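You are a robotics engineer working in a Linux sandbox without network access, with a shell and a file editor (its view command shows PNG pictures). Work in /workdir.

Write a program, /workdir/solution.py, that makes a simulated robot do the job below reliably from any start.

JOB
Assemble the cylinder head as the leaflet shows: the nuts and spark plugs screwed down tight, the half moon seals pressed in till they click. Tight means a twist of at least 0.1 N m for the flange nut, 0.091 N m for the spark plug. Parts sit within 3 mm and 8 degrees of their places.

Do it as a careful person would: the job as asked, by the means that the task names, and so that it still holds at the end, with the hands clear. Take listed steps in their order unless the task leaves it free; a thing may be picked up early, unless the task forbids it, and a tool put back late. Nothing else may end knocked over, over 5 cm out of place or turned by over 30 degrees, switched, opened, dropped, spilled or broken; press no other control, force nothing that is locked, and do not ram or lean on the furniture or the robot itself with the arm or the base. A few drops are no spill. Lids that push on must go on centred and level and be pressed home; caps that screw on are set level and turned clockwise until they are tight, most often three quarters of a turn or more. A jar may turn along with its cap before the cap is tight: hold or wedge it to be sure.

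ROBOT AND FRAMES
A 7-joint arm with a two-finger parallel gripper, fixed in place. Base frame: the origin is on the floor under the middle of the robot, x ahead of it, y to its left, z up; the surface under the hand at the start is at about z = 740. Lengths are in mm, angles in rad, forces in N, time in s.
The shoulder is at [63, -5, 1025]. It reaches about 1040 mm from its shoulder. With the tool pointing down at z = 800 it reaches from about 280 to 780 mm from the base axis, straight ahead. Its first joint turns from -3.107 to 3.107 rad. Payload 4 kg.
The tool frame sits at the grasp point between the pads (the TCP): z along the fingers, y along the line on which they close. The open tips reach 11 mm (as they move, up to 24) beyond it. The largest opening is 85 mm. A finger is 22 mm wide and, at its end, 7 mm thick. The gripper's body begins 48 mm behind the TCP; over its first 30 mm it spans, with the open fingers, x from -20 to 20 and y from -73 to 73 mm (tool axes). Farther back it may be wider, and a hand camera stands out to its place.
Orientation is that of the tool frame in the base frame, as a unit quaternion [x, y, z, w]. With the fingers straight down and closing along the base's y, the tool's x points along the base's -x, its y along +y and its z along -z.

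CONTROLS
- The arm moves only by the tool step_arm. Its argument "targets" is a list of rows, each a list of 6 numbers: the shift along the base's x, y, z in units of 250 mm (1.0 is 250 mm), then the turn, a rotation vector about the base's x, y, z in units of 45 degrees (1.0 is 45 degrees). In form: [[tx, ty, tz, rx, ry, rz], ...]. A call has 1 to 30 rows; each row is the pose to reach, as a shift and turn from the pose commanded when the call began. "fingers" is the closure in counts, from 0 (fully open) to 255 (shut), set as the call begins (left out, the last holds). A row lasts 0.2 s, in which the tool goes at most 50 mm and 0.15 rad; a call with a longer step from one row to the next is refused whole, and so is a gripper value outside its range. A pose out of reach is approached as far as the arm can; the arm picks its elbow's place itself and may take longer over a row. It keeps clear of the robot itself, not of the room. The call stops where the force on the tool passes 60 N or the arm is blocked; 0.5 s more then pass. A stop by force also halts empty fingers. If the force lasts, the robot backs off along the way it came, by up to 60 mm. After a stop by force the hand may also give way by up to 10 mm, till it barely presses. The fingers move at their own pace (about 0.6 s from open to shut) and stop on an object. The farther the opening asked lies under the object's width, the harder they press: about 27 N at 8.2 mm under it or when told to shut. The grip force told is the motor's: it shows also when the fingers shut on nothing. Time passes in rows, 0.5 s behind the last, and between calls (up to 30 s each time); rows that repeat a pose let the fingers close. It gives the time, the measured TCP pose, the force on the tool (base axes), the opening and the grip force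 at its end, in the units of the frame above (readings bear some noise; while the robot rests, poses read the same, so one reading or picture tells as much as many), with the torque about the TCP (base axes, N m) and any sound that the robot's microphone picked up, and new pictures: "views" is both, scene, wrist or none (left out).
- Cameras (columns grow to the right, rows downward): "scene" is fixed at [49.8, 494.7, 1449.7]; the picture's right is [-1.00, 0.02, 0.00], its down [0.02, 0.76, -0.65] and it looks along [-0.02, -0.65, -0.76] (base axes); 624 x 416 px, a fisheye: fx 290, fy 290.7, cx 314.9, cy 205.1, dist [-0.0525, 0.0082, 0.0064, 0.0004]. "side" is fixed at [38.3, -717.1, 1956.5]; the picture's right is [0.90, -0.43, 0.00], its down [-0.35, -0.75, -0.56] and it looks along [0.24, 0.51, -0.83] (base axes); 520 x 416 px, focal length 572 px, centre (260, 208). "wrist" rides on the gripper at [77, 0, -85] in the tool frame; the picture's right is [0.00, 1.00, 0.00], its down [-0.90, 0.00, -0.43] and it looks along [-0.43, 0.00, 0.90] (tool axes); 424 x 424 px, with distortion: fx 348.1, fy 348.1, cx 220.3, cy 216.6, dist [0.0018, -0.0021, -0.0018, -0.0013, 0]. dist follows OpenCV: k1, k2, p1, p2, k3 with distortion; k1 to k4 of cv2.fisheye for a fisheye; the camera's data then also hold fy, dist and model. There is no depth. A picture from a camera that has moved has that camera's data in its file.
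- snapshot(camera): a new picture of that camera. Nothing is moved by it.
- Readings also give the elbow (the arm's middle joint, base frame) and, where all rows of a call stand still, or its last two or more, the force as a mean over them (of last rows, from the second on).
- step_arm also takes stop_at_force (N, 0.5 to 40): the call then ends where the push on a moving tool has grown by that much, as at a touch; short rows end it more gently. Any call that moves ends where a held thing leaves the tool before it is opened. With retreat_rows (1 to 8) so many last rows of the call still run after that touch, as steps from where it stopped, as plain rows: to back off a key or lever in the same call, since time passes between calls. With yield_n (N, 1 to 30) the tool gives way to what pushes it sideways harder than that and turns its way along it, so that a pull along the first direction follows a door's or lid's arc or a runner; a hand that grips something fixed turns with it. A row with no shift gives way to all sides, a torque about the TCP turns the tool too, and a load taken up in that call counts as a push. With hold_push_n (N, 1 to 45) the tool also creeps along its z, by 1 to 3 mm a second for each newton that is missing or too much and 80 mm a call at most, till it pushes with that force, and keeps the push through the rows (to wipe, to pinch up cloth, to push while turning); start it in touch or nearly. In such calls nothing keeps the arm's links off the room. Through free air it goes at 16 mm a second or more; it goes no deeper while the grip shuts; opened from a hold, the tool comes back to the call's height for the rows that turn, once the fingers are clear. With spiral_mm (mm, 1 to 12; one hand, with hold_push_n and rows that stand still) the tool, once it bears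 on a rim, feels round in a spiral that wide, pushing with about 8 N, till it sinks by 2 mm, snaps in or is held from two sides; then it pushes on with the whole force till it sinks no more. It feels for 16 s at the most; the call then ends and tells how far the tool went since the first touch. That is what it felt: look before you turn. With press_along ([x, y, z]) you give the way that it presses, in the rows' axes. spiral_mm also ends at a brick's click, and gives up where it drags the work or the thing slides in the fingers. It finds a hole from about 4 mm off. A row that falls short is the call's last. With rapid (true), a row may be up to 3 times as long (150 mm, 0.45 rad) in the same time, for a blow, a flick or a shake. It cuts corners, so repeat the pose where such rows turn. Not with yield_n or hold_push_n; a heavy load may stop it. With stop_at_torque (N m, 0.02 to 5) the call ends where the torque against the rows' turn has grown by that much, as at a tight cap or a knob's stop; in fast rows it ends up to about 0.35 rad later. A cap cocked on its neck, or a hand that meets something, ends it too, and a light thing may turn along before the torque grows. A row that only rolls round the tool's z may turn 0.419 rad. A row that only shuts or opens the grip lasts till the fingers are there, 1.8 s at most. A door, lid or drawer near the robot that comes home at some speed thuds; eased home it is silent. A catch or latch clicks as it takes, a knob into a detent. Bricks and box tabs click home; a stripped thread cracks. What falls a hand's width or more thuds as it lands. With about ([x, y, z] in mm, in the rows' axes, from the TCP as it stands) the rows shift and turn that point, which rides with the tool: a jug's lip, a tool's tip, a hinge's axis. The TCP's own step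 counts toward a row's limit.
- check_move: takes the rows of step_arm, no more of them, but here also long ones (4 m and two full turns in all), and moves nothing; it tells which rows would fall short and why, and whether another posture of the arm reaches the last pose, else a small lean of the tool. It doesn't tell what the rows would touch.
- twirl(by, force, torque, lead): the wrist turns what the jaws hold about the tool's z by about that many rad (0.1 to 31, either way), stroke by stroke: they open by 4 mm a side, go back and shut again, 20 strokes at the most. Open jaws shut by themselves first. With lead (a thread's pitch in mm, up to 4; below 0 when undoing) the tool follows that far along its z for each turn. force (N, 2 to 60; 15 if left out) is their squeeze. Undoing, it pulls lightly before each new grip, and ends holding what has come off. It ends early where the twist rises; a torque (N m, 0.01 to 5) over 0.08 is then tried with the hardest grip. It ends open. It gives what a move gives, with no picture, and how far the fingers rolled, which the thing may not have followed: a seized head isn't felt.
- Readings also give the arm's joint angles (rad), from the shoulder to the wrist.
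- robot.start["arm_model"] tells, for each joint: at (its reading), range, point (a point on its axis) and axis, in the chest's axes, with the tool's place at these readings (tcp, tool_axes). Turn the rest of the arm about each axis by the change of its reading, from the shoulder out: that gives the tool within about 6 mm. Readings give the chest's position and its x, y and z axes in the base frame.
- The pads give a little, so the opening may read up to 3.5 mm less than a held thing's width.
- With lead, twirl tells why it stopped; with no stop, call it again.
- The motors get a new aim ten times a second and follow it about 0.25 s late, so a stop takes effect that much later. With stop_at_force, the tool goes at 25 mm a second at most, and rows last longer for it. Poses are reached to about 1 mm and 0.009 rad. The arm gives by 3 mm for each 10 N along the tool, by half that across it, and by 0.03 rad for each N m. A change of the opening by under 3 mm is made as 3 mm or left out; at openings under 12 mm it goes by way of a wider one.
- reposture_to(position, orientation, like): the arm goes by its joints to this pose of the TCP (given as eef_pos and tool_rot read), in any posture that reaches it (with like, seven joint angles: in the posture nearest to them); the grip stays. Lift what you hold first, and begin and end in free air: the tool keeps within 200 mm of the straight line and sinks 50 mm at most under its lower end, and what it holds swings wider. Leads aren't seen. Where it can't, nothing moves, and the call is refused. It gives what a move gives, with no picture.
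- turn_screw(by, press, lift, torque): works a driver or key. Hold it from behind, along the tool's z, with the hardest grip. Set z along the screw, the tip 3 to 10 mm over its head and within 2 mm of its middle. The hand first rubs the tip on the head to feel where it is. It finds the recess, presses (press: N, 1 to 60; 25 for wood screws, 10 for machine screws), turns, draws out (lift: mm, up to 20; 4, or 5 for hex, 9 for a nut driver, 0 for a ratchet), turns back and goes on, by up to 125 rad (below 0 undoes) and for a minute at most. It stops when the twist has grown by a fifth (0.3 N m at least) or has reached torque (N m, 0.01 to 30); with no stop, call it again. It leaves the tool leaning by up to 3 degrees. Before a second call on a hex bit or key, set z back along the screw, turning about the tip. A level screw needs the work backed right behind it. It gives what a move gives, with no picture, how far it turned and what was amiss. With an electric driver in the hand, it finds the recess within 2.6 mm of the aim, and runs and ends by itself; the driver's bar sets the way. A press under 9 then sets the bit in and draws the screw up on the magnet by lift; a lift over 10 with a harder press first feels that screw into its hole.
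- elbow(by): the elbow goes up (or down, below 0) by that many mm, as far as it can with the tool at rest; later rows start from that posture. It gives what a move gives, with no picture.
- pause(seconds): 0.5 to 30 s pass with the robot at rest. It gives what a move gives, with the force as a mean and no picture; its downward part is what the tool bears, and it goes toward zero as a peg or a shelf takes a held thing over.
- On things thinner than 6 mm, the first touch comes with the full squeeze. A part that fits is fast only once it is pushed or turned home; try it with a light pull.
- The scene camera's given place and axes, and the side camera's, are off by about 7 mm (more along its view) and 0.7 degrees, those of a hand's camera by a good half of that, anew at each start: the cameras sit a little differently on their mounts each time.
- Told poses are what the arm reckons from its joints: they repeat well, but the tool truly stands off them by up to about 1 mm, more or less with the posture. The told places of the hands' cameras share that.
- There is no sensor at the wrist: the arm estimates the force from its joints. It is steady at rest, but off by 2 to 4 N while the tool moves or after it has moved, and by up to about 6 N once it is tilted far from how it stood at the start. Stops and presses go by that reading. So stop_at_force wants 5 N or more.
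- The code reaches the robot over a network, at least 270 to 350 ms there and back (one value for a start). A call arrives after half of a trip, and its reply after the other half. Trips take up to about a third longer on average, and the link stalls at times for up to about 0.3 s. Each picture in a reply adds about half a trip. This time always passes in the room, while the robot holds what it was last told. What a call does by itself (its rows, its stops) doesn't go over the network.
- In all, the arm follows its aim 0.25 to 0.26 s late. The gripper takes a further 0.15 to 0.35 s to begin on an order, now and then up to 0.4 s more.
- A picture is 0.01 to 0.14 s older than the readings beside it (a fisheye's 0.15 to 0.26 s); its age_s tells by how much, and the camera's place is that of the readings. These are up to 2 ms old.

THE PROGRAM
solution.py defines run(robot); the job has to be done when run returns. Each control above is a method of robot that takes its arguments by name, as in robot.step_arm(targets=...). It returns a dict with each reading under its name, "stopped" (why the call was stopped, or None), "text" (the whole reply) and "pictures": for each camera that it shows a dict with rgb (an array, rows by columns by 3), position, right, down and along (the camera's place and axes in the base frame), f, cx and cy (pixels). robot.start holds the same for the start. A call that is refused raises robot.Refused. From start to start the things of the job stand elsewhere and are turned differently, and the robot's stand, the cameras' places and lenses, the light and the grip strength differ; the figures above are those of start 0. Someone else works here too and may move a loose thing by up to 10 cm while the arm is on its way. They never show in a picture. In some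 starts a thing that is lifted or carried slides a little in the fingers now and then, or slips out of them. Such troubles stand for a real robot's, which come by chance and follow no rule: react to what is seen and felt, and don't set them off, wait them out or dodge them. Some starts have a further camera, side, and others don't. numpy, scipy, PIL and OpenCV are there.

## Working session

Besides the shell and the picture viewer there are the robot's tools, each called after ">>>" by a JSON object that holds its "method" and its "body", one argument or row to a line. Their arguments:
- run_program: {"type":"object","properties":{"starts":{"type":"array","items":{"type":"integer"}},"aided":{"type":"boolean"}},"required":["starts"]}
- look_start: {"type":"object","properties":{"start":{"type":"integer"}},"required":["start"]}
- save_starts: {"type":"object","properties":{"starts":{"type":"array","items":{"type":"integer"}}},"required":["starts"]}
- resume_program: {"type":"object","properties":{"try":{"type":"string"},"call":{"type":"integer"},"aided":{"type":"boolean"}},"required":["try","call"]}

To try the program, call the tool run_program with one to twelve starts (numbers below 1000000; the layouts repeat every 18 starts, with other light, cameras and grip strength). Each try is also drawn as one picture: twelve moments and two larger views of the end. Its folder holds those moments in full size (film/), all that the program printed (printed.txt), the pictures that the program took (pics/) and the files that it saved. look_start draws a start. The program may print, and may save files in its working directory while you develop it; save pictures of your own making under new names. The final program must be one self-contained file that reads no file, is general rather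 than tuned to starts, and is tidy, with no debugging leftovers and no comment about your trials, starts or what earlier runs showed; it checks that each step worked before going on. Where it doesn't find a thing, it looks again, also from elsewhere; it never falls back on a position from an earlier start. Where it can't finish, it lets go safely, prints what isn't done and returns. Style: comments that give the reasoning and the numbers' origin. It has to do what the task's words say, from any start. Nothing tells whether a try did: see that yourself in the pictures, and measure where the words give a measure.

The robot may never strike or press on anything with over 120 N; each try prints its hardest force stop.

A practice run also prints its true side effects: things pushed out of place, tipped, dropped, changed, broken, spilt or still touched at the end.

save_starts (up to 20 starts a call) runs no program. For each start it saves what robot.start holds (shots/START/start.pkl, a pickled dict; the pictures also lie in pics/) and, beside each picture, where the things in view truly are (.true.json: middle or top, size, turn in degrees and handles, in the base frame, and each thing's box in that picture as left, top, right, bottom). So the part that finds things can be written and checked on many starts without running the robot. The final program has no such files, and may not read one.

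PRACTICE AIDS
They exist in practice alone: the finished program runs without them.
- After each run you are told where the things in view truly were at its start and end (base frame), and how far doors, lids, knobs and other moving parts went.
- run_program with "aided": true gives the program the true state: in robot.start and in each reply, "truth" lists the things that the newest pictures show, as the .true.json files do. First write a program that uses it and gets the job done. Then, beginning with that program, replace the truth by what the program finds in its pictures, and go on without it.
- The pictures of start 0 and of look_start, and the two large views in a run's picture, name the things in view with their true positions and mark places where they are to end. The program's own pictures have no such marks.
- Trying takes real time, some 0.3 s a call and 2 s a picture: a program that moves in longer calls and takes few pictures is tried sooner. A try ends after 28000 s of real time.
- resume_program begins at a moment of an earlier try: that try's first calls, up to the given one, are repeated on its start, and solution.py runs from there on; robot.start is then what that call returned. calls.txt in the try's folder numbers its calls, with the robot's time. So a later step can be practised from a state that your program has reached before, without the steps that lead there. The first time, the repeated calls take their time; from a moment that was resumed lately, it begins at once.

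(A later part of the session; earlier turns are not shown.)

>>> {"method": "run_program", "body": {
  "starts": [9,10,11,12,13,14,15,16,17],
  "aided": true
}}

```text
start 9: the program ran to its end; ended at 55 s after 22 calls; force stops 0; side effects: none; picture: runs/007_start9/film.png
truly, at the start (base frame, mm): cylinder head middle [443.0, 21.0, 803.0], turned -88.0 degrees; bucket tappet middle [407.0, 336.0, 761.0], turned 93.0 degrees; bucket tappet middle [417.0, 293.0, 761.0], turned -91.0 degrees; bucket tappet middle [486.0, 348.0, 761.0], turned -102.0 degrees; bucket tappet middle [482.0, 292.0, 761.0], turned -91.0 degrees; camshaft middle [450.0, -235.0, 781.0], turned 0.0 degrees; cam bearing cap middle [307.0, 45.0, 749.0], turned -53.0 degrees; cam bearing cap middle [570.0, -457.0, 749.0], turned -142.0 degrees; flange nut middle [426.0, -311.0, 754.0], turned 111.0 degrees; flange nut middle [356.0, -176.0, 745.0], turned -174.0 degrees; flange nut middle [502.0, -450.0, 745.0], turned -123.0 degrees; flange nut middle [280.0, -259.0, 745.0], turned -137.0 degrees; spark plug middle [343.0, 364.0, 782.0], turned -91.0 degrees; spark plug middle [342.0, 294.0, 782.0], turned -91.0 degrees; half moon seal middle [561.0, 108.0, 749.0], turned -144.0 degrees; half moon seal middle [376.0, 229.0, 749.0], turned 134.0 degrees
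truly, at the end (base frame, mm): cylinder head middle [443.0, 21.0, 803.0], turned -88.0 degrees; bucket tappet middle [407.0, 336.0, 761.0], turned 93.0 degrees; bucket tappet middle [417.0, 293.0, 761.0], turned -91.0 degrees; bucket tappet middle [486.0, 348.0, 761.0], turned -102.0 degrees; bucket tappet middle [482.0, 292.0, 761.0], turned -91.0 degrees; camshaft middle [450.0, -235.0, 781.0], turned 0.0 degrees; cam bearing cap middle [307.0, 45.0, 749.0], turned -53.0 degrees; cam bearing cap middle [570.0, -457.0, 749.0], turned -142.0 degrees; flange nut middle [426.0, -311.0, 754.0], turned 111.0 degrees; flange nut middle [356.0, -176.0, 745.0], turned -174.0 degrees; flange nut middle [502.0, -450.0, 745.0], turned -123.0 degrees; flange nut middle [280.0, -259.0, 745.0], turned -137.0 degrees; spark plug middle [343.0, 364.0, 782.0], turned -91.0 degrees; spark plug middle [342.0, 294.0, 782.0], turned -91.0 degrees; half moon seal middle [561.0, 108.0, 749.0], turned -144.0 degrees; half moon seal middle [376.0, 229.0, 749.0], turned 134.0 degrees

start 10: the program ran to its end; ended at 60 s after 20 calls; force stops 0; side effects: none; picture: runs/007_start10/film.png
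truly, at the start (base frame, mm): cylinder head middle [464.0, 230.0, 803.0], turned -49.0 degrees; bucket tappet middle [256.0, 477.0, 761.0], turned -51.0 degrees; bucket tappet middle [300.0, 422.0, 761.0], turned -51.0 degrees; bucket tappet middle [307.0, 518.0, 761.0], turned -51.0 degrees; bucket tappet middle [351.0, 463.0, 761.0], turned -51.0 degrees; camshaft middle [696.0, 81.0, 781.0], turned 45.0 degrees; cam bearing cap middle [544.0, 25.0, 749.0], turned 115.0 degrees; cam bearing cap middle [885.0, 130.0, 749.0], turned 45.0 degrees; flange nut middle [750.0, 6.0, 754.0], turned 105.0 degrees; flange nut middle [680.0, -24.0, 754.0], turned 84.0 degrees; flange nut middle [652.0, -138.0, 745.0], turned -30.0 degrees; flange nut middle [729.0, -149.0, 745.0], turned 23.0 degrees; spark plug middle [198.0, 430.0, 782.0], turned -51.0 degrees; spark plug middle [242.0, 375.0, 782.0], turned -51.0 degrees; half moon seal middle [390.0, 547.0, 758.0], turned -107.0 degrees; half moon seal middle [362.0, 599.0, 758.0], turned -10.0 degrees
truly, at the end (base frame, mm): cylinder head middle [464.0, 230.0, 803.0], turned -49.0 degrees; bucket tappet middle [256.0, 477.0, 761.0], turned -51.0 degrees; bucket tappet middle [300.0, 422.0, 761.0], turned -51.0 degrees; bucket tappet middle [307.0, 518.0, 761.0], turned -51.0 degrees; bucket tappet middle [351.0, 463.0, 761.0], turned -51.0 degrees; camshaft middle [696.0, 81.0, 781.0], turned 45.0 degrees; cam bearing cap middle [544.0, 25.0, 749.0], turned 115.0 degrees; cam bearing cap middle [885.0, 130.0, 749.0], turned 45.0 degrees; flange nut middle [750.0, 6.0, 754.0], turned 105.0 degrees; flange nut middle [680.0, -24.0, 754.0], turned 84.0 degrees; flange nut middle [652.0, -138.0, 745.0], turned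 -30.0 degrees; flange nut middle [729.0, -149.0, 745.0], turned 23.0 degrees; spark plug middle [198.0, 430.0, 782.0], turned -51.0 degrees; spark plug middle [242.0, 375.0, 782.0], turned -51.0 degrees; half moon seal middle [390.0, 547.0, 758.0], turned -107.0 degrees; half moon seal middle [362.0, 599.0, 758.0], turned -10.0 degrees

start 11: the program ran to its end; ended at 53 s after 19 calls; force stops 0; side effects: none; picture: runs/007_start11/film.png
truly, at the start (base frame, mm): cylinder head middle [403.0, 346.0, 803.0], turned -45.0 degrees; bucket tappet middle [164.0, 567.0, 761.0], turned -55.0 degrees; bucket tappet middle [205.0, 510.0, 761.0], turned -55.0 degrees; bucket tappet middle [217.0, 605.0, 761.0], turned -55.0 degrees; bucket tappet middle [234.0, 547.0, 761.0], turned -31.0 degrees; camshaft middle [590.0, 187.0, 781.0], turned 45.0 degrees; cam bearing cap middle [290.0, 257.0, 749.0], turned -39.0 degrees; cam bearing cap middle [749.0, -2.0, 749.0], turned 53.0 degrees; flange nut middle [659.0, 178.0, 754.0], turned 160.0 degrees; flange nut middle [545.0, -5.0, 745.0], turned 78.0 degrees; flange nut middle [690.0, -38.0, 745.0], turned 102.0 degrees; flange nut middle [567.0, 375.0, 745.0], turned -170.0 degrees; spark plug middle [103.0, 524.0, 782.0], turned -55.0 degrees; spark plug middle [144.0, 467.0, 782.0], turned -55.0 degrees; half moon seal middle [234.0, 460.0, 752.0], turned -143.0 degrees; half moon seal middle [170.0, 343.0, 749.0], turned -131.0 degrees
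truly, at the end (base frame, mm): cylinder head middle [403.0, 346.0, 803.0], turned -45.0 degrees; bucket tappet middle [164.0, 567.0, 761.0], turned -55.0 degrees; bucket tappet middle [205.0, 510.0, 761.0], turned -55.0 degrees; bucket tappet middle [217.0, 605.0, 761.0], turned -55.0 degrees; bucket tappet middle [234.0, 547.0, 761.0], turned -31.0 degrees; camshaft middle [590.0, 187.0, 781.0], turned 45.0 degrees; cam bearing cap middle [290.0, 257.0, 749.0], turned -39.0 degrees; cam bearing cap middle [749.0, -2.0, 749.0], turned 53.0 degrees; flange nut middle [659.0, 178.0, 754.0], turned 160.0 degrees; flange nut middle [545.0, -5.0, 745.0], turned 78.0 degrees; flange nut middle [690.0, -38.0, 745.0], turned 102.0 degrees; flange nut middle [567.0, 375.0, 745.0], turned -170.0 degrees; spark plug middle [103.0, 524.0, 782.0], turned -55.0 degrees; spark plug middle [144.0, 467.0, 782.0], turned -55.0 degrees; half moon seal middle [234.0, 460.0, 752.0], turned -143.0 degrees; half moon seal middle [170.0, 343.0, 749.0], turned -131.0 degrees

start 12: the program ran to its end; ended at 52 s after 19 calls; force stops 0; side effects: none; picture: runs/007_start12/film.png
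truly, at the start (base frame, mm): cylinder head middle [341.0, 354.0, 803.0], turned -45.0 degrees; bucket tappet middle [86.0, 573.0, 761.0], turned -47.0 degrees; bucket tappet middle [145.0, 529.0, 761.0], turned 7.0 degrees; bucket tappet middle [133.0, 617.0, 761.0], turned -47.0 degrees; bucket tappet middle [181.0, 566.0, 761.0], turned -47.0 degrees; camshaft middle [520.0, 187.0, 781.0], turned 45.0 degrees; cam bearing cap middle [585.0, -13.0, 749.0], turned -119.0 degrees; cam bearing cap middle [632.0, 67.0, 755.0], turned -130.0 degrees; flange nut middle [567.0, 110.0, 754.0], turned -145.0 degrees; flange nut middle [546.0, -54.0, 745.0], turned -25.0 degrees; flange nut middle [522.0, 374.0, 745.0], turned -109.0 degrees; flange nut middle [449.0, 16.0, 745.0], turned -89.0 degrees; spark plug middle [32.0, 521.0, 782.0], turned -47.0 degrees; spark plug middle [80.0, 470.0, 782.0], turned -47.0 degrees; half moon seal middle [217.0, 708.0, 750.0], turned -25.0 degrees; half moon seal middle [158.0, 346.0, 749.0], turned -121.0 degrees
truly, at the end (base frame, mm): cylinder head middle [341.0, 354.0, 803.0], turned -45.0 degrees; bucket tappet middle [86.0, 573.0, 761.0], turned -47.0 degrees; bucket tappet middle [145.0, 529.0, 761.0], turned 7.0 degrees; bucket tappet middle [133.0, 617.0, 761.0], turned -47.0 degrees; bucket tappet middle [181.0, 566.0, 761.0], turned -47.0 degrees; camshaft middle [520.0, 187.0, 781.0], turned 45.0 degrees; cam bearing cap middle [585.0, -13.0, 749.0], turned -119.0 degrees; cam bearing cap middle [632.0, 67.0, 755.0], turned -130.0 degrees; flange nut middle [567.0, 110.0, 754.0], turned -145.0 degrees; flange nut middle [546.0, -54.0, 745.0], turned -25.0 degrees; flange nut middle [522.0, 374.0, 745.0],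 turned -109.0 degrees; flange nut middle [449.0, 16.0, 745.0], turned -89.0 degrees; spark plug middle [32.0, 521.0, 782.0], turned -47.0 degrees; spark plug middle [80.0, 470.0, 782.0], turned -47.0 degrees; half moon seal middle [217.0, 708.0, 750.0], turned -25.0 degrees; half moon seal middle [158.0, 346.0, 749.0], turned -121.0 degrees

start 13: the program ran to its end; ended at 58 s after 22 calls; force stops 0; side effects: none; picture: runs/007_start13/film.png
truly, at the start (base frame, mm): cylinder head middle [437.0, -59.0, 803.0], turned -85.0 degrees; bucket tappet middle [411.0, 291.0, 761.0], turned -95.0 degrees; bucket tappet middle [404.0, 221.0, 761.0], turned -95.0 degrees; bucket tappet middle [454.0, 283.0, 761.0], turned 5.0 degrees; bucket tappet middle [469.0, 215.0, 761.0], turned -95.0 degrees; camshaft middle [450.0, -285.0, 781.0], turned 0.0 degrees; cam bearing cap middle [496.0, -506.0, 749.0], turned 109.0 degrees; cam bearing cap middle [392.0, -369.0, 758.0], turned 93.0 degrees; flange nut middle [450.0, -350.0, 754.0], turned -120.0 degrees; flange nut middle [595.0, -463.0, 745.0], turned 7.0 degrees; flange nut middle [551.0, -351.0, 754.0], turned 6.0 degrees; flange nut middle [280.0, -349.0, 745.0], turned 161.0 degrees; spark plug middle [336.0, 297.0, 782.0], turned -95.0 degrees; spark plug middle [329.0, 228.0, 782.0], turned -95.0 degrees; half moon seal middle [514.0, 141.0, 749.0], turned -157.0 degrees; half moon seal middle [489.0, 351.0, 749.0], turned -160.0 degrees
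truly, at the end (base frame, mm): cylinder head middle [437.0, -59.0, 803.0], turned -85.0 degrees; bucket tappet middle [411.0, 291.0, 761.0], turned -95.0 degrees; bucket tappet middle [404.0, 221.0, 761.0], turned -95.0 degrees; bucket tappet middle [454.0, 283.0, 761.0], turned 5.0 degrees; bucket tappet middle [469.0, 215.0, 761.0], turned -95.0 degrees; camshaft middle [450.0, -285.0, 781.0], turned 0.0 degrees; cam bearing cap middle [496.0, -506.0, 749.0], turned 109.0 degrees; cam bearing cap middle [392.0, -369.0, 758.0], turned 93.0 degrees; flange nut middle [450.0, -350.0, 754.0], turned -120.0 degrees; flange nut middle [595.0, -463.0, 745.0], turned 7.0 degrees; flange nut middle [551.0, -351.0, 754.0], turned 6.0 degrees; flange nut middle [280.0, -349.0, 745.0], turned 161.0 degrees; spark plug middle [336.0, 297.0, 782.0], turned -95.0 degrees; spark plug middle [329.0, 228.0, 782.0], turned -95.0 degrees; half moon seal middle [514.0, 141.0, 749.0], turned -157.0 degrees; half moon seal middle [489.0, 351.0, 749.0], turned -160.0 degrees

start 14: the program ran to its end; ended at 60 s after 23 calls; force stops 0; side effects: none; picture: runs/007_start14/film.png
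truly, at the start (base frame, mm): cylinder head middle [380.0, 401.0, 803.0], turned -34.0 degrees; bucket tappet middle [115.0, 594.0, 761.0], turned -47.0 degrees; bucket tappet middle [156.0, 572.0, 761.0], turned 118.0 degrees; bucket tappet middle [162.0, 639.0, 761.0], turned -47.0 degrees; bucket tappet middle [210.0, 588.0, 761.0], turned -47.0 degrees; camshaft middle [526.0, 210.0, 781.0], turned 45.0 degrees; cam bearing cap middle [361.0, 211.0, 749.0], turned 22.0 degrees; cam bearing cap middle [784.0, 147.0, 749.0], turned 85.0 degrees; flange nut middle [587.0, 178.0, 754.0], turned -45.0 degrees; flange nut middle [706.0, 215.0, 754.0], turned 48.0 degrees; flange nut middle [462.0, 64.0, 749.0], turned 66.0 degrees; flange nut middle [585.0, 98.0, 754.0], turned 170.0 degrees; spark plug middle [60.0, 542.0, 782.0], turned -47.0 degrees; spark plug middle [108.0, 492.0, 782.0], turned -47.0 degrees; half moon seal middle [61.0, 605.0, 758.0], turned -147.0 degrees; half moon seal middle [167.0, 393.0, 749.0], turned 177.0 degrees
truly, at the end (base frame, mm): cylinder head middle [380.0, 401.0, 803.0], turned -34.0 degrees; bucket tappet middle [115.0, 594.0, 761.0], turned -47.0 degrees; bucket tappet middle [156.0, 572.0, 761.0], turned 118.0 degrees; bucket tappet middle [162.0, 639.0, 761.0], turned -47.0 degrees; bucket tappet middle [210.0, 588.0, 761.0], turned -47.0 degrees; camshaft middle [526.0, 210.0, 781.0], turned 45.0 degrees; cam bearing cap middle [361.0, 211.0, 749.0], turned 22.0 degrees; cam bearing cap middle [784.0, 147.0, 749.0], turned 85.0 degrees; flange nut middle [706.0, 215.0, 754.0], turned 48.0 degrees; flange nut middle [462.0, 64.0, 749.0], turned 66.0 degrees; flange nut middle [585.0, 98.0, 754.0], turned 170.0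 degrees; spark plug middle [60.0, 542.0, 782.0], turned -47.0 degrees; spark plug middle [108.0, 492.0, 782.0], turned -47.0 degrees; half moon seal middle [61.0, 605.0, 758.0], turned -147.0 degrees; half moon seal middle [167.0, 393.0, 749.0], turned 177.0 degrees; camshaft board middle [565.0, 171.0, 760.0], turned -45.0 degrees

start 15: the program ran to its end; ended at 52 s after 18 calls; force stops 0; side effects: none; picture: runs/007_start15/film.png
truly, at the start (base frame, mm): cylinder head middle [439.0, 294.0, 803.0], turned -47.0 degrees; bucket tappet middle [214.0, 527.0, 761.0], turned -100.0 degrees; bucket tappet middle [240.0, 488.0, 761.0], turned -45.0 degrees; bucket tappet middle [237.0, 583.0, 761.0], turned -45.0 degrees; bucket tappet middle [286.0, 534.0, 761.0], turned -45.0 degrees; camshaft middle [624.0, 151.0, 781.0], turned 47.0 degrees; cam bearing cap middle [677.0, -41.0, 749.0], turned 65.0 degrees; cam bearing cap middle [765.0, 129.0, 758.0], turned -134.0 degrees; flange nut middle [706.0, 134.0, 754.0], turned 133.0 degrees; flange nut middle [427.0, 123.0, 745.0], turned 137.0 degrees; flange nut middle [619.0, 27.0, 754.0], turned 57.0 degrees; flange nut middle [859.0, 175.0, 745.0], turned -70.0 degrees; spark plug middle [138.0, 484.0, 782.0], turned -45.0 degrees; spark plug middle [187.0, 435.0, 782.0], turned -45.0 degrees; half moon seal middle [213.0, 353.0, 749.0], turned 22.0 degrees; half moon seal middle [489.0, 461.0, 749.0], turned -129.0 degrees
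truly, at the end (base frame, mm): cylinder head middle [439.0, 294.0, 803.0], turned -47.0 degrees; bucket tappet middle [214.0, 527.0, 761.0], turned -100.0 degrees; bucket tappet middle [240.0, 488.0, 761.0], turned -45.0 degrees; bucket tappet middle [237.0, 583.0, 761.0], turned -45.0 degrees; bucket tappet middle [286.0, 534.0, 761.0], turned -45.0 degrees; camshaft middle [624.0, 151.0, 781.0], turned 47.0 degrees; cam bearing cap middle [677.0, -41.0, 749.0], turned 65.0 degrees; cam bearing cap middle [765.0, 129.0, 758.0], turned -134.0 degrees; flange nut middle [706.0, 134.0, 754.0], turned 133.0 degrees; flange nut middle [427.0, 123.0, 745.0], turned 137.0 degrees; flange nut middle [619.0, 27.0, 754.0], turned 57.0 degrees; flange nut middle [859.0, 175.0, 745.0], turned -70.0 degrees; spark plug middle [138.0, 484.0, 782.0], turned -45.0 degrees; spark plug middle [187.0, 435.0, 782.0], turned -45.0 degrees; half moon seal middle [213.0, 353.0, 749.0], turned 22.0 degrees; half moon seal middle [489.0, 461.0, 749.0], turned -129.0 degrees

start 16: the program ran to its end; ended at 60 s after 21 calls; force stops 0; side effects: none; picture: runs/007_start16/film.png
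truly, at the start (base frame, mm): cylinder head middle [512.0, 277.0, 803.0], turned -44.0 degrees; bucket tappet middle [226.0, 502.0, 761.0], turned -45.0 degrees; bucket tappet middle [276.0, 453.0, 761.0], turned -45.0 degrees; bucket tappet middle [301.0, 538.0, 761.0], turned -141.0 degrees; bucket tappet middle [322.0, 499.0, 761.0], turned -45.0 degrees; camshaft middle [661.0, 117.0, 781.0], turned 45.0 degrees; cam bearing cap middle [438.0, 132.0, 749.0], turned 95.0 degrees; cam bearing cap middle [905.0, 172.0, 749.0], turned 136.0 degrees; flange nut middle [725.0, 65.0, 754.0], turned -153.0 degrees; flange nut middle [553.0, -29.0, 745.0], turned 12.0 degrees; flange nut middle [785.0, -39.0, 745.0], turned 55.0 degrees; spark plug middle [173.0, 449.0, 782.0], turned -45.0 degrees; spark plug middle [223.0, 400.0, 782.0], turned -45.0 degrees; half moon seal middle [204.0, 578.0, 749.0], turned 145.0 degrees; half moon seal middle [185.0, 344.0, 749.0], turned 4.0 degrees; camshaft board middle [700.0, 78.0, 760.0], turned -45.0 degrees
truly, at the end (base frame, mm): cylinder head middle [512.0, 277.0, 803.0], turned -44.0 degrees; bucket tappet middle [226.0, 502.0, 761.0], turned -45.0 degrees; bucket tappet middle [276.0, 453.0, 761.0], turned -45.0 degrees; bucket tappet middle [301.0, 538.0, 761.0], turned -141.0 degrees; bucket tappet middle [322.0, 499.0, 761.0], turned -45.0 degrees; camshaft middle [661.0, 117.0, 781.0], turned 45.0 degrees; cam bearing cap middle [438.0, 132.0, 749.0], turned 95.0 degrees; cam bearing cap middle [905.0, 172.0, 749.0], turned 136.0 degrees; flange nut middle [725.0, 65.0, 754.0], turned -153.0 degrees; flange nut middle [553.0, -29.0, 745.0], turned 12.0 degrees; flange nut middle [785.0, -39.0, 745.0],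 turned 55.0 degrees; spark plug middle [173.0, 449.0, 782.0], turned -45.0 degrees; spark plug middle [223.0, 400.0, 782.0], turned -45.0 degrees; half moon seal middle [204.0, 578.0, 749.0], turned 145.0 degrees; half moon seal middle [185.0, 344.0, 749.0], turned 4.0 degrees; camshaft board middle [700.0, 78.0, 760.0], turned -45.0 degrees

start 17: the program ran to its end; ended at 57 s after 23 calls; force stops 0; side effects: none; picture: runs/007_start17/film.png
truly, at the start (base frame, mm): cylinder head middle [375.0, -184.0, 803.0], turned -82.0 degrees; bucket tappet middle [355.0, 138.0, 761.0], turned 163.0 degrees; bucket tappet middle [369.0, 74.0, 761.0], turned -85.0 degrees; bucket tappet middle [427.0, 150.0, 761.0], turned -85.0 degrees; bucket tappet middle [426.0, 75.0, 761.0], turned 132.0 degrees; camshaft middle [400.0, -435.0, 781.0], turned 0.0 degrees; cam bearing cap middle [233.0, -311.0, 749.0], turned -1.0 degrees; cam bearing cap middle [450.0, -636.0, 749.0], turned 135.0 degrees; flange nut middle [420.0, -500.0, 754.0], turned -90.0 degrees; flange nut middle [519.0, -573.0, 754.0], turned -64.0 degrees; flange nut middle [276.0, -533.0, 754.0], turned -159.0 degrees; flange nut middle [368.0, -557.0, 754.0], turned 37.0 degrees; spark plug middle [288.0, 137.0, 782.0], turned -85.0 degrees; spark plug middle [295.0, 67.0, 782.0], turned -85.0 degrees; half moon seal middle [411.0, 219.0, 748.0], turned 153.0 degrees; half moon seal middle [532.0, 231.0, 749.0], turned 173.0 degrees
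truly, at the end (base frame, mm): cylinder head middle [375.0, -184.0, 803.0], turned -82.0 degrees; bucket tappet middle [355.0, 138.0, 761.0], turned 163.0 degrees; bucket tappet middle [369.0, 74.0, 761.0], turned -85.0 degrees; bucket tappet middle [427.0, 150.0, 761.0], turned -85.0 degrees; bucket tappet middle [426.0, 75.0, 761.0], turned 132.0 degrees; camshaft middle [400.0, -435.0, 781.0], turned 0.0 degrees; cam bearing cap middle [233.0, -311.0, 749.0], turned -1.0 degrees; cam bearing cap middle [450.0, -636.0, 749.0], turned 135.0 degrees; flange nut middle [420.0, -500.0, 754.0], turned -90.0 degrees; flange nut middle [519.0, -573.0, 754.0], turned -64.0 degrees; flange nut middle [276.0, -533.0, 754.0], turned -159.0 degrees; flange nut middle [368.0, -557.0, 754.0], turned 37.0 degrees; spark plug middle [288.0, 137.0, 782.0], turned -85.0 degrees; spark plug middle [295.0, 67.0, 782.0], turned -85.0 degrees; half moon seal middle [411.0, 219.0, 748.0], turned 153.0 degrees; half moon seal middle [532.0, 231.0, 749.0], turned 173.0 degrees
```

```bash
cd /workdir && ls && cat src/a_geom.py && cat src/d_arm.py
```

```text
__pycache__
arm0.py
base.py
build.py
exp
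fithead.py
fitlib.py
fitparts.py
lib.py
ov.py
ov.txt
pics
runs
shots
solution.py
src
start0
tmp
viz.py
import itertools

import cv2
import numpy as np
from scipy.spatial import ConvexHull
from scipy.spatial.transform import Rotation

# ---------------------------------------------------------------- geometry
# Lengths in mm, angles in rad. A pose is a 4 x 4 matrix in the base frame.

X, Y, Z = np.eye(3)
rad = np.radians
norm = np.linalg.norm
TABLE = 740.0                   # height of the bench, from the task


class Trouble(Exception):
    """A step did not work; the caller may look again and retry."""


def unit(v):
    v = np.asarray(v, float)
    return v / (norm(v, axis=-1, keepdims=True) + 1e-12)


def wrap(a):
    return (a + np.pi) % (2 * np.pi) - np.pi


def rot(v):
    return Rotation.from_rotvec(v).as_matrix()


def rotvec(R):
    return Rotation.from_matrix(R[:3, :3]).as_rotvec()


def angle(a, b):
    return float(np.arccos(np.clip(unit(a) @ unit(b), -1, 1)))


def align(a, b):
    """The shortest turn that takes direction a to direction b."""
    return rot(unit(np.cross(a, b)) * angle(a, b))


def pose(p=(0, 0, 0), R=np.eye(3)):
    T = np.eye(4)
    T[:3, :3], T[:3, 3] = R, p
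    return T


def turn(v):
    return pose(R=rot(v))


def inv(T):
    return pose(-T[:3, :3].T @ T[:3, 3], T[:3, :3].T)


def apply(T, P):
    return np.asarray(P, float) @ T[:3, :3].T + T[:3, 3]


def shifted(T, d):
    return pose(T[:3, 3] + d, T[:3, :3])


def nudged(T, x):
    """T shifted by x[:3] and turned by x[3:6], both in its own axes."""
    return T @ pose(x[:3], rot(x[3:6]))


def heading(yaw, pitch=0.0, roll=0.0):
    """Tool axes with the fingers down and the hand camera looking towards yaw.

    pitch leans the fingers that way too (it lifts the camera), roll leans them sideways."""
    return rot(Z * yaw) @ rot(-Y * pitch) @ rot(X * roll) @ np.diag([-1.0, 1, -1])


class Solid:
    """A convex body, as the hull of its corners."""

    def __init__(self, corners):
        self.corners = np.asarray(corners, float)
        planes = ConvexHull(self.corners).equations
        self.planes = planes[np.unique(planes.round(4), axis=0, return_index=True)[1]]

    def gap(self, P):
        """Distance from each point to the body (a lower bound; below 0 inside)."""
        return (P @ self.planes[:, :3].T + self.planes[:, 3]).max(-1)

    def blocks(self, P, eye, skin=0.4):
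        """Whether the body, less its skin, lies between each point and the eye."""
        at_point = P @ self.planes[:, :3].T + self.planes[:, 3] + skin
        at_eye = self.planes[:, :3] @ eye + self.planes[:, 3] + skin
        slope = at_eye - at_point
        cross = -at_point / np.where(abs(slope) < 1e-9, 1e-9, slope)
        enter = np.where(slope < 0, cross, 0).max(1)
        leave = np.where(slope >= 0, cross, 1).min(1)
        return np.maximum(enter, 0) < np.minimum(leave, 1)


def box(xs, ys, zs):
    return Solid(list(itertools.product(xs, ys, zs)))


def ring(centre, r, n, u=X, v=Y, start=0.0, end=2 * np.pi):
    t = np.linspace(start, end, n, endpoint=end - start < 6.28)[:, None]
    return np.asarray(centre, float) + r * (np.cos(t) * u + np.sin(t) * v)


def drum(a, b, r, n=16):
    """A cylinder from a to b."""
    R = align(Z, np.subtract(b, a))
    return Solid(np.vstack([ring(c, r, n, R[:, 0], R[:, 1]) for c in (a, b)]))


# ---------------------------------------------------------------- the arm

# Link lengths as robot.start["arm_model"] gives them.
UPPER_ARM, FOREARM, HAND = 420.8, 314.4, 309.5
SHOULDER = np.array([60.0, 0, 1025])
REACH = (262.0, 722.0)          # shoulder to wrist; the elbow's ends give 243 and 735
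STROKE = 85.3                   # the jaws' largest opening


def posture(T):
    """Joint angles that put the tool at T with the elbow up; None if it is out of reach."""
    z = T[:3, 2]
    v = T[:3, 3] - HAND * z - SHOULDER
    d = norm(v)
    if not REACH[0] - 2 < d < REACH[1] + 2 or np.hypot(*v[:2]) < 150:
        return None
    azimuth = np.arctan2(v[1], v[0])
    out = np.array([np.cos(azimuth), np.sin(azimuth), 0])
    left = np.array([-out[1], out[0], 0])
    elbow = np.arccos((d * d - UPPER_ARM ** 2 - FOREARM ** 2) / (2 * UPPER_ARM * FOREARM))
    rise = np.arcsin(v[2] / d) + np.arccos((UPPER_ARM ** 2 + d * d - FOREARM ** 2) / (2 * UPPER_ARM * d))
    fore = out * np.cos(rise - elbow) + Z * np.sin(rise - elbow)
    hinge, bend = unit(np.cross(fore, z)), angle(fore, z)
    twist = np.arctan2(-np.cross(left, hinge) @ fore, left @ hinge)
    spin = np.arctan2(np.cross(hinge, T[:3, 1]) @ z, -hinge @ T[:3, 1])
    return np.array([-azimuth, np.pi / 2 - rise, 0, elbow, twist, bend, spin]) * [-1, 1, 1, 1, 1, 1, 1]


def strain(T):
    """How awkward a tool pose is for the arm: 0 is easy, inf is not to be used."""
    q = posture(T)
    # The joints end at 3.05 (5th, 7th) and 2.04 (6th); the wrist is singular where the 6th is 0.
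    if q is None or abs(q[4]) > 1.75 or not 0.22 < q[5] < 1.93 or abs(q[6]) > 2.75:
        return np.inf
    return (0.3 * q[4] ** 2 + 0.05 * q[6] ** 2 + 2 * max(0, abs(q[6]) - 2.2)
            + 3 * max(0, 0.45 - q[5]) + 3 * max(0, q[5] - 1.75))


def to_polar(T):
    """A tool pose as the wrist's azimuth and radius, the TCP's height, the lean and the spin."""
    wrist = T[:3, 3] - HAND * T[:3, 2] - SHOULDER
    azimuth = np.arctan2(wrist[1], wrist[0])
    R = rot(-Z * azimuth) @ T[:3, :3]
    lean = align(-Z, R[:, 2])
    x = lean.T @ R[:, 0]
    return np.array([azimuth, np.hypot(*wrist[:2]), T[2, 3], *rotvec(lean)[:2], np.arctan2(x[1], x[0])])


def from_polar(c):
    """The inverse of to_polar; the wrist is drawn in or out as far as the arm's reach asks."""
    R = rot(Z * c[0]) @ rot([c[3], c[4], 0]) @ heading(c[5] + np.pi)
    height = c[2] - HAND * R[2, 2] - SHOULDER[2]
    r = np.clip(c[1], *np.sqrt(np.maximum(np.square(REACH) - height ** 2, 0)))
    return pose(SHOULDER + [r * np.cos(c[0]), r * np.sin(c[0]), height] + HAND * R[:, 2], R)


def line_path(A, B, step=45.0, twist=0.14):
    """Poses along the straight line from A to B, within the limits of a row (50 mm, 0.15 rad)."""
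    d, w = B[:3, 3] - A[:3, 3], rotvec(B[:3, :3] @ A[:3, :3].T)
    n = max(1, int(np.ceil(max(norm(d) / step, norm(w) / twist))))
    return [pose(A[:3, 3] + d * k / n, rot(w * k / n) @ A[:3, :3]) for k in range(1, n + 1)]


def polar_path(a, b):
    """Poses round the robot from a to b (polar), so the way stays in reach and the last joint in range."""
    coarse = [from_polar(a + (b - a) * k / 12) for k in range(13)]
    need = max(max(norm(Q[:3, 3] - P[:3, 3]) / 44, norm(rotvec(Q[:3, :3] @ P[:3, :3].T)) / 0.135)
               for P, Q in zip(coarse, coarse[1:]))
    n = max(1, int(np.ceil(12 * need)))
    return [from_polar(a + (b - a) * k / n) for k in range(1, n + 1)]


def tip_reach(width):
    """How far the finger tips stand beyond the TCP: 11 mm when open, up to 24 on their 57.5 mm links."""
    return np.sqrt(57.5 ** 2 - (37 - (STROKE - width) / 2) ** 2) - 33


def counts(width):
    return int(np.clip(round(np.interp(width, OPENINGS, COUNTS)), 0, 255))


OPENINGS, COUNTS = [0, 85.3], [255, 0]


class Arm:
    """The robot's controls in terms of poses. Moves start from the measured pose, so nothing drifts."""

    def __init__(self, robot):
        self.robot = robot
        self.note(robot.start)

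    def note(self, reply):
        self.reply = reply
        self.T = pose(reply["eef_pos"], Rotation.from_quat(reply["tool_rot"]).as_matrix())
        self.width = reply["grip_width"]
        self.force = np.array(reply["ft_force"], float)
        self.joints = np.array(reply["joint angles"], float)
        return reply

    def rows(self, path):
        return [[float(x) for x in (*(P[:3, 3] - self.T[:3, 3]) / 250,
                                    *rotvec(P[:3, :3] @ self.T[:3, :3].T) / (np.pi / 4))] for P in path]

    def follow(self, path, rest=0, views=None, **options):
        """Runs through the poses, in as few calls as may be. False if the arm stopped or fell short."""
        path = list(path) + [path[-1]] * rest
        while path:
            path[:1] = line_path(self.T, path[0], 48, 0.147)
            part = list(itertools.takewhile(
                lambda P: norm(rotvec(P[:3, :3] @ self.T[:3, :3].T)) < 2.9, path[:30]))
            path = path[len(part):]
            if views and not path:
                options["views"] = views
            self.note(self.robot.step_arm(targets=self.rows(part), **options))
            if self.reply["stopped"] or "out of reach" in self.reply["text"]:
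                return False
        return True

    def move(self, T, step=45.0, **options):
        return self.follow(line_path(self.T, T, step), **options)

    def swing_path(self, T, over):
        a, b = to_polar(self.T), to_polar(T)
        a[5] = self.joints[6] + wrap(a[5] - self.joints[6])
        q = posture(T)
        if q is not None:
            b[5] = q[6] + wrap(b[5] - q[6])
        up, down = a.copy(), b.copy()
        up[2], down[2] = max(a[2], over), max(b[2], over)
        path = []
        for c, d in ((a, up), (up, down), (down, b)):
            if norm(c - d) > 1e-6:
                path += polar_path(c, d)
        return path or [T]
```

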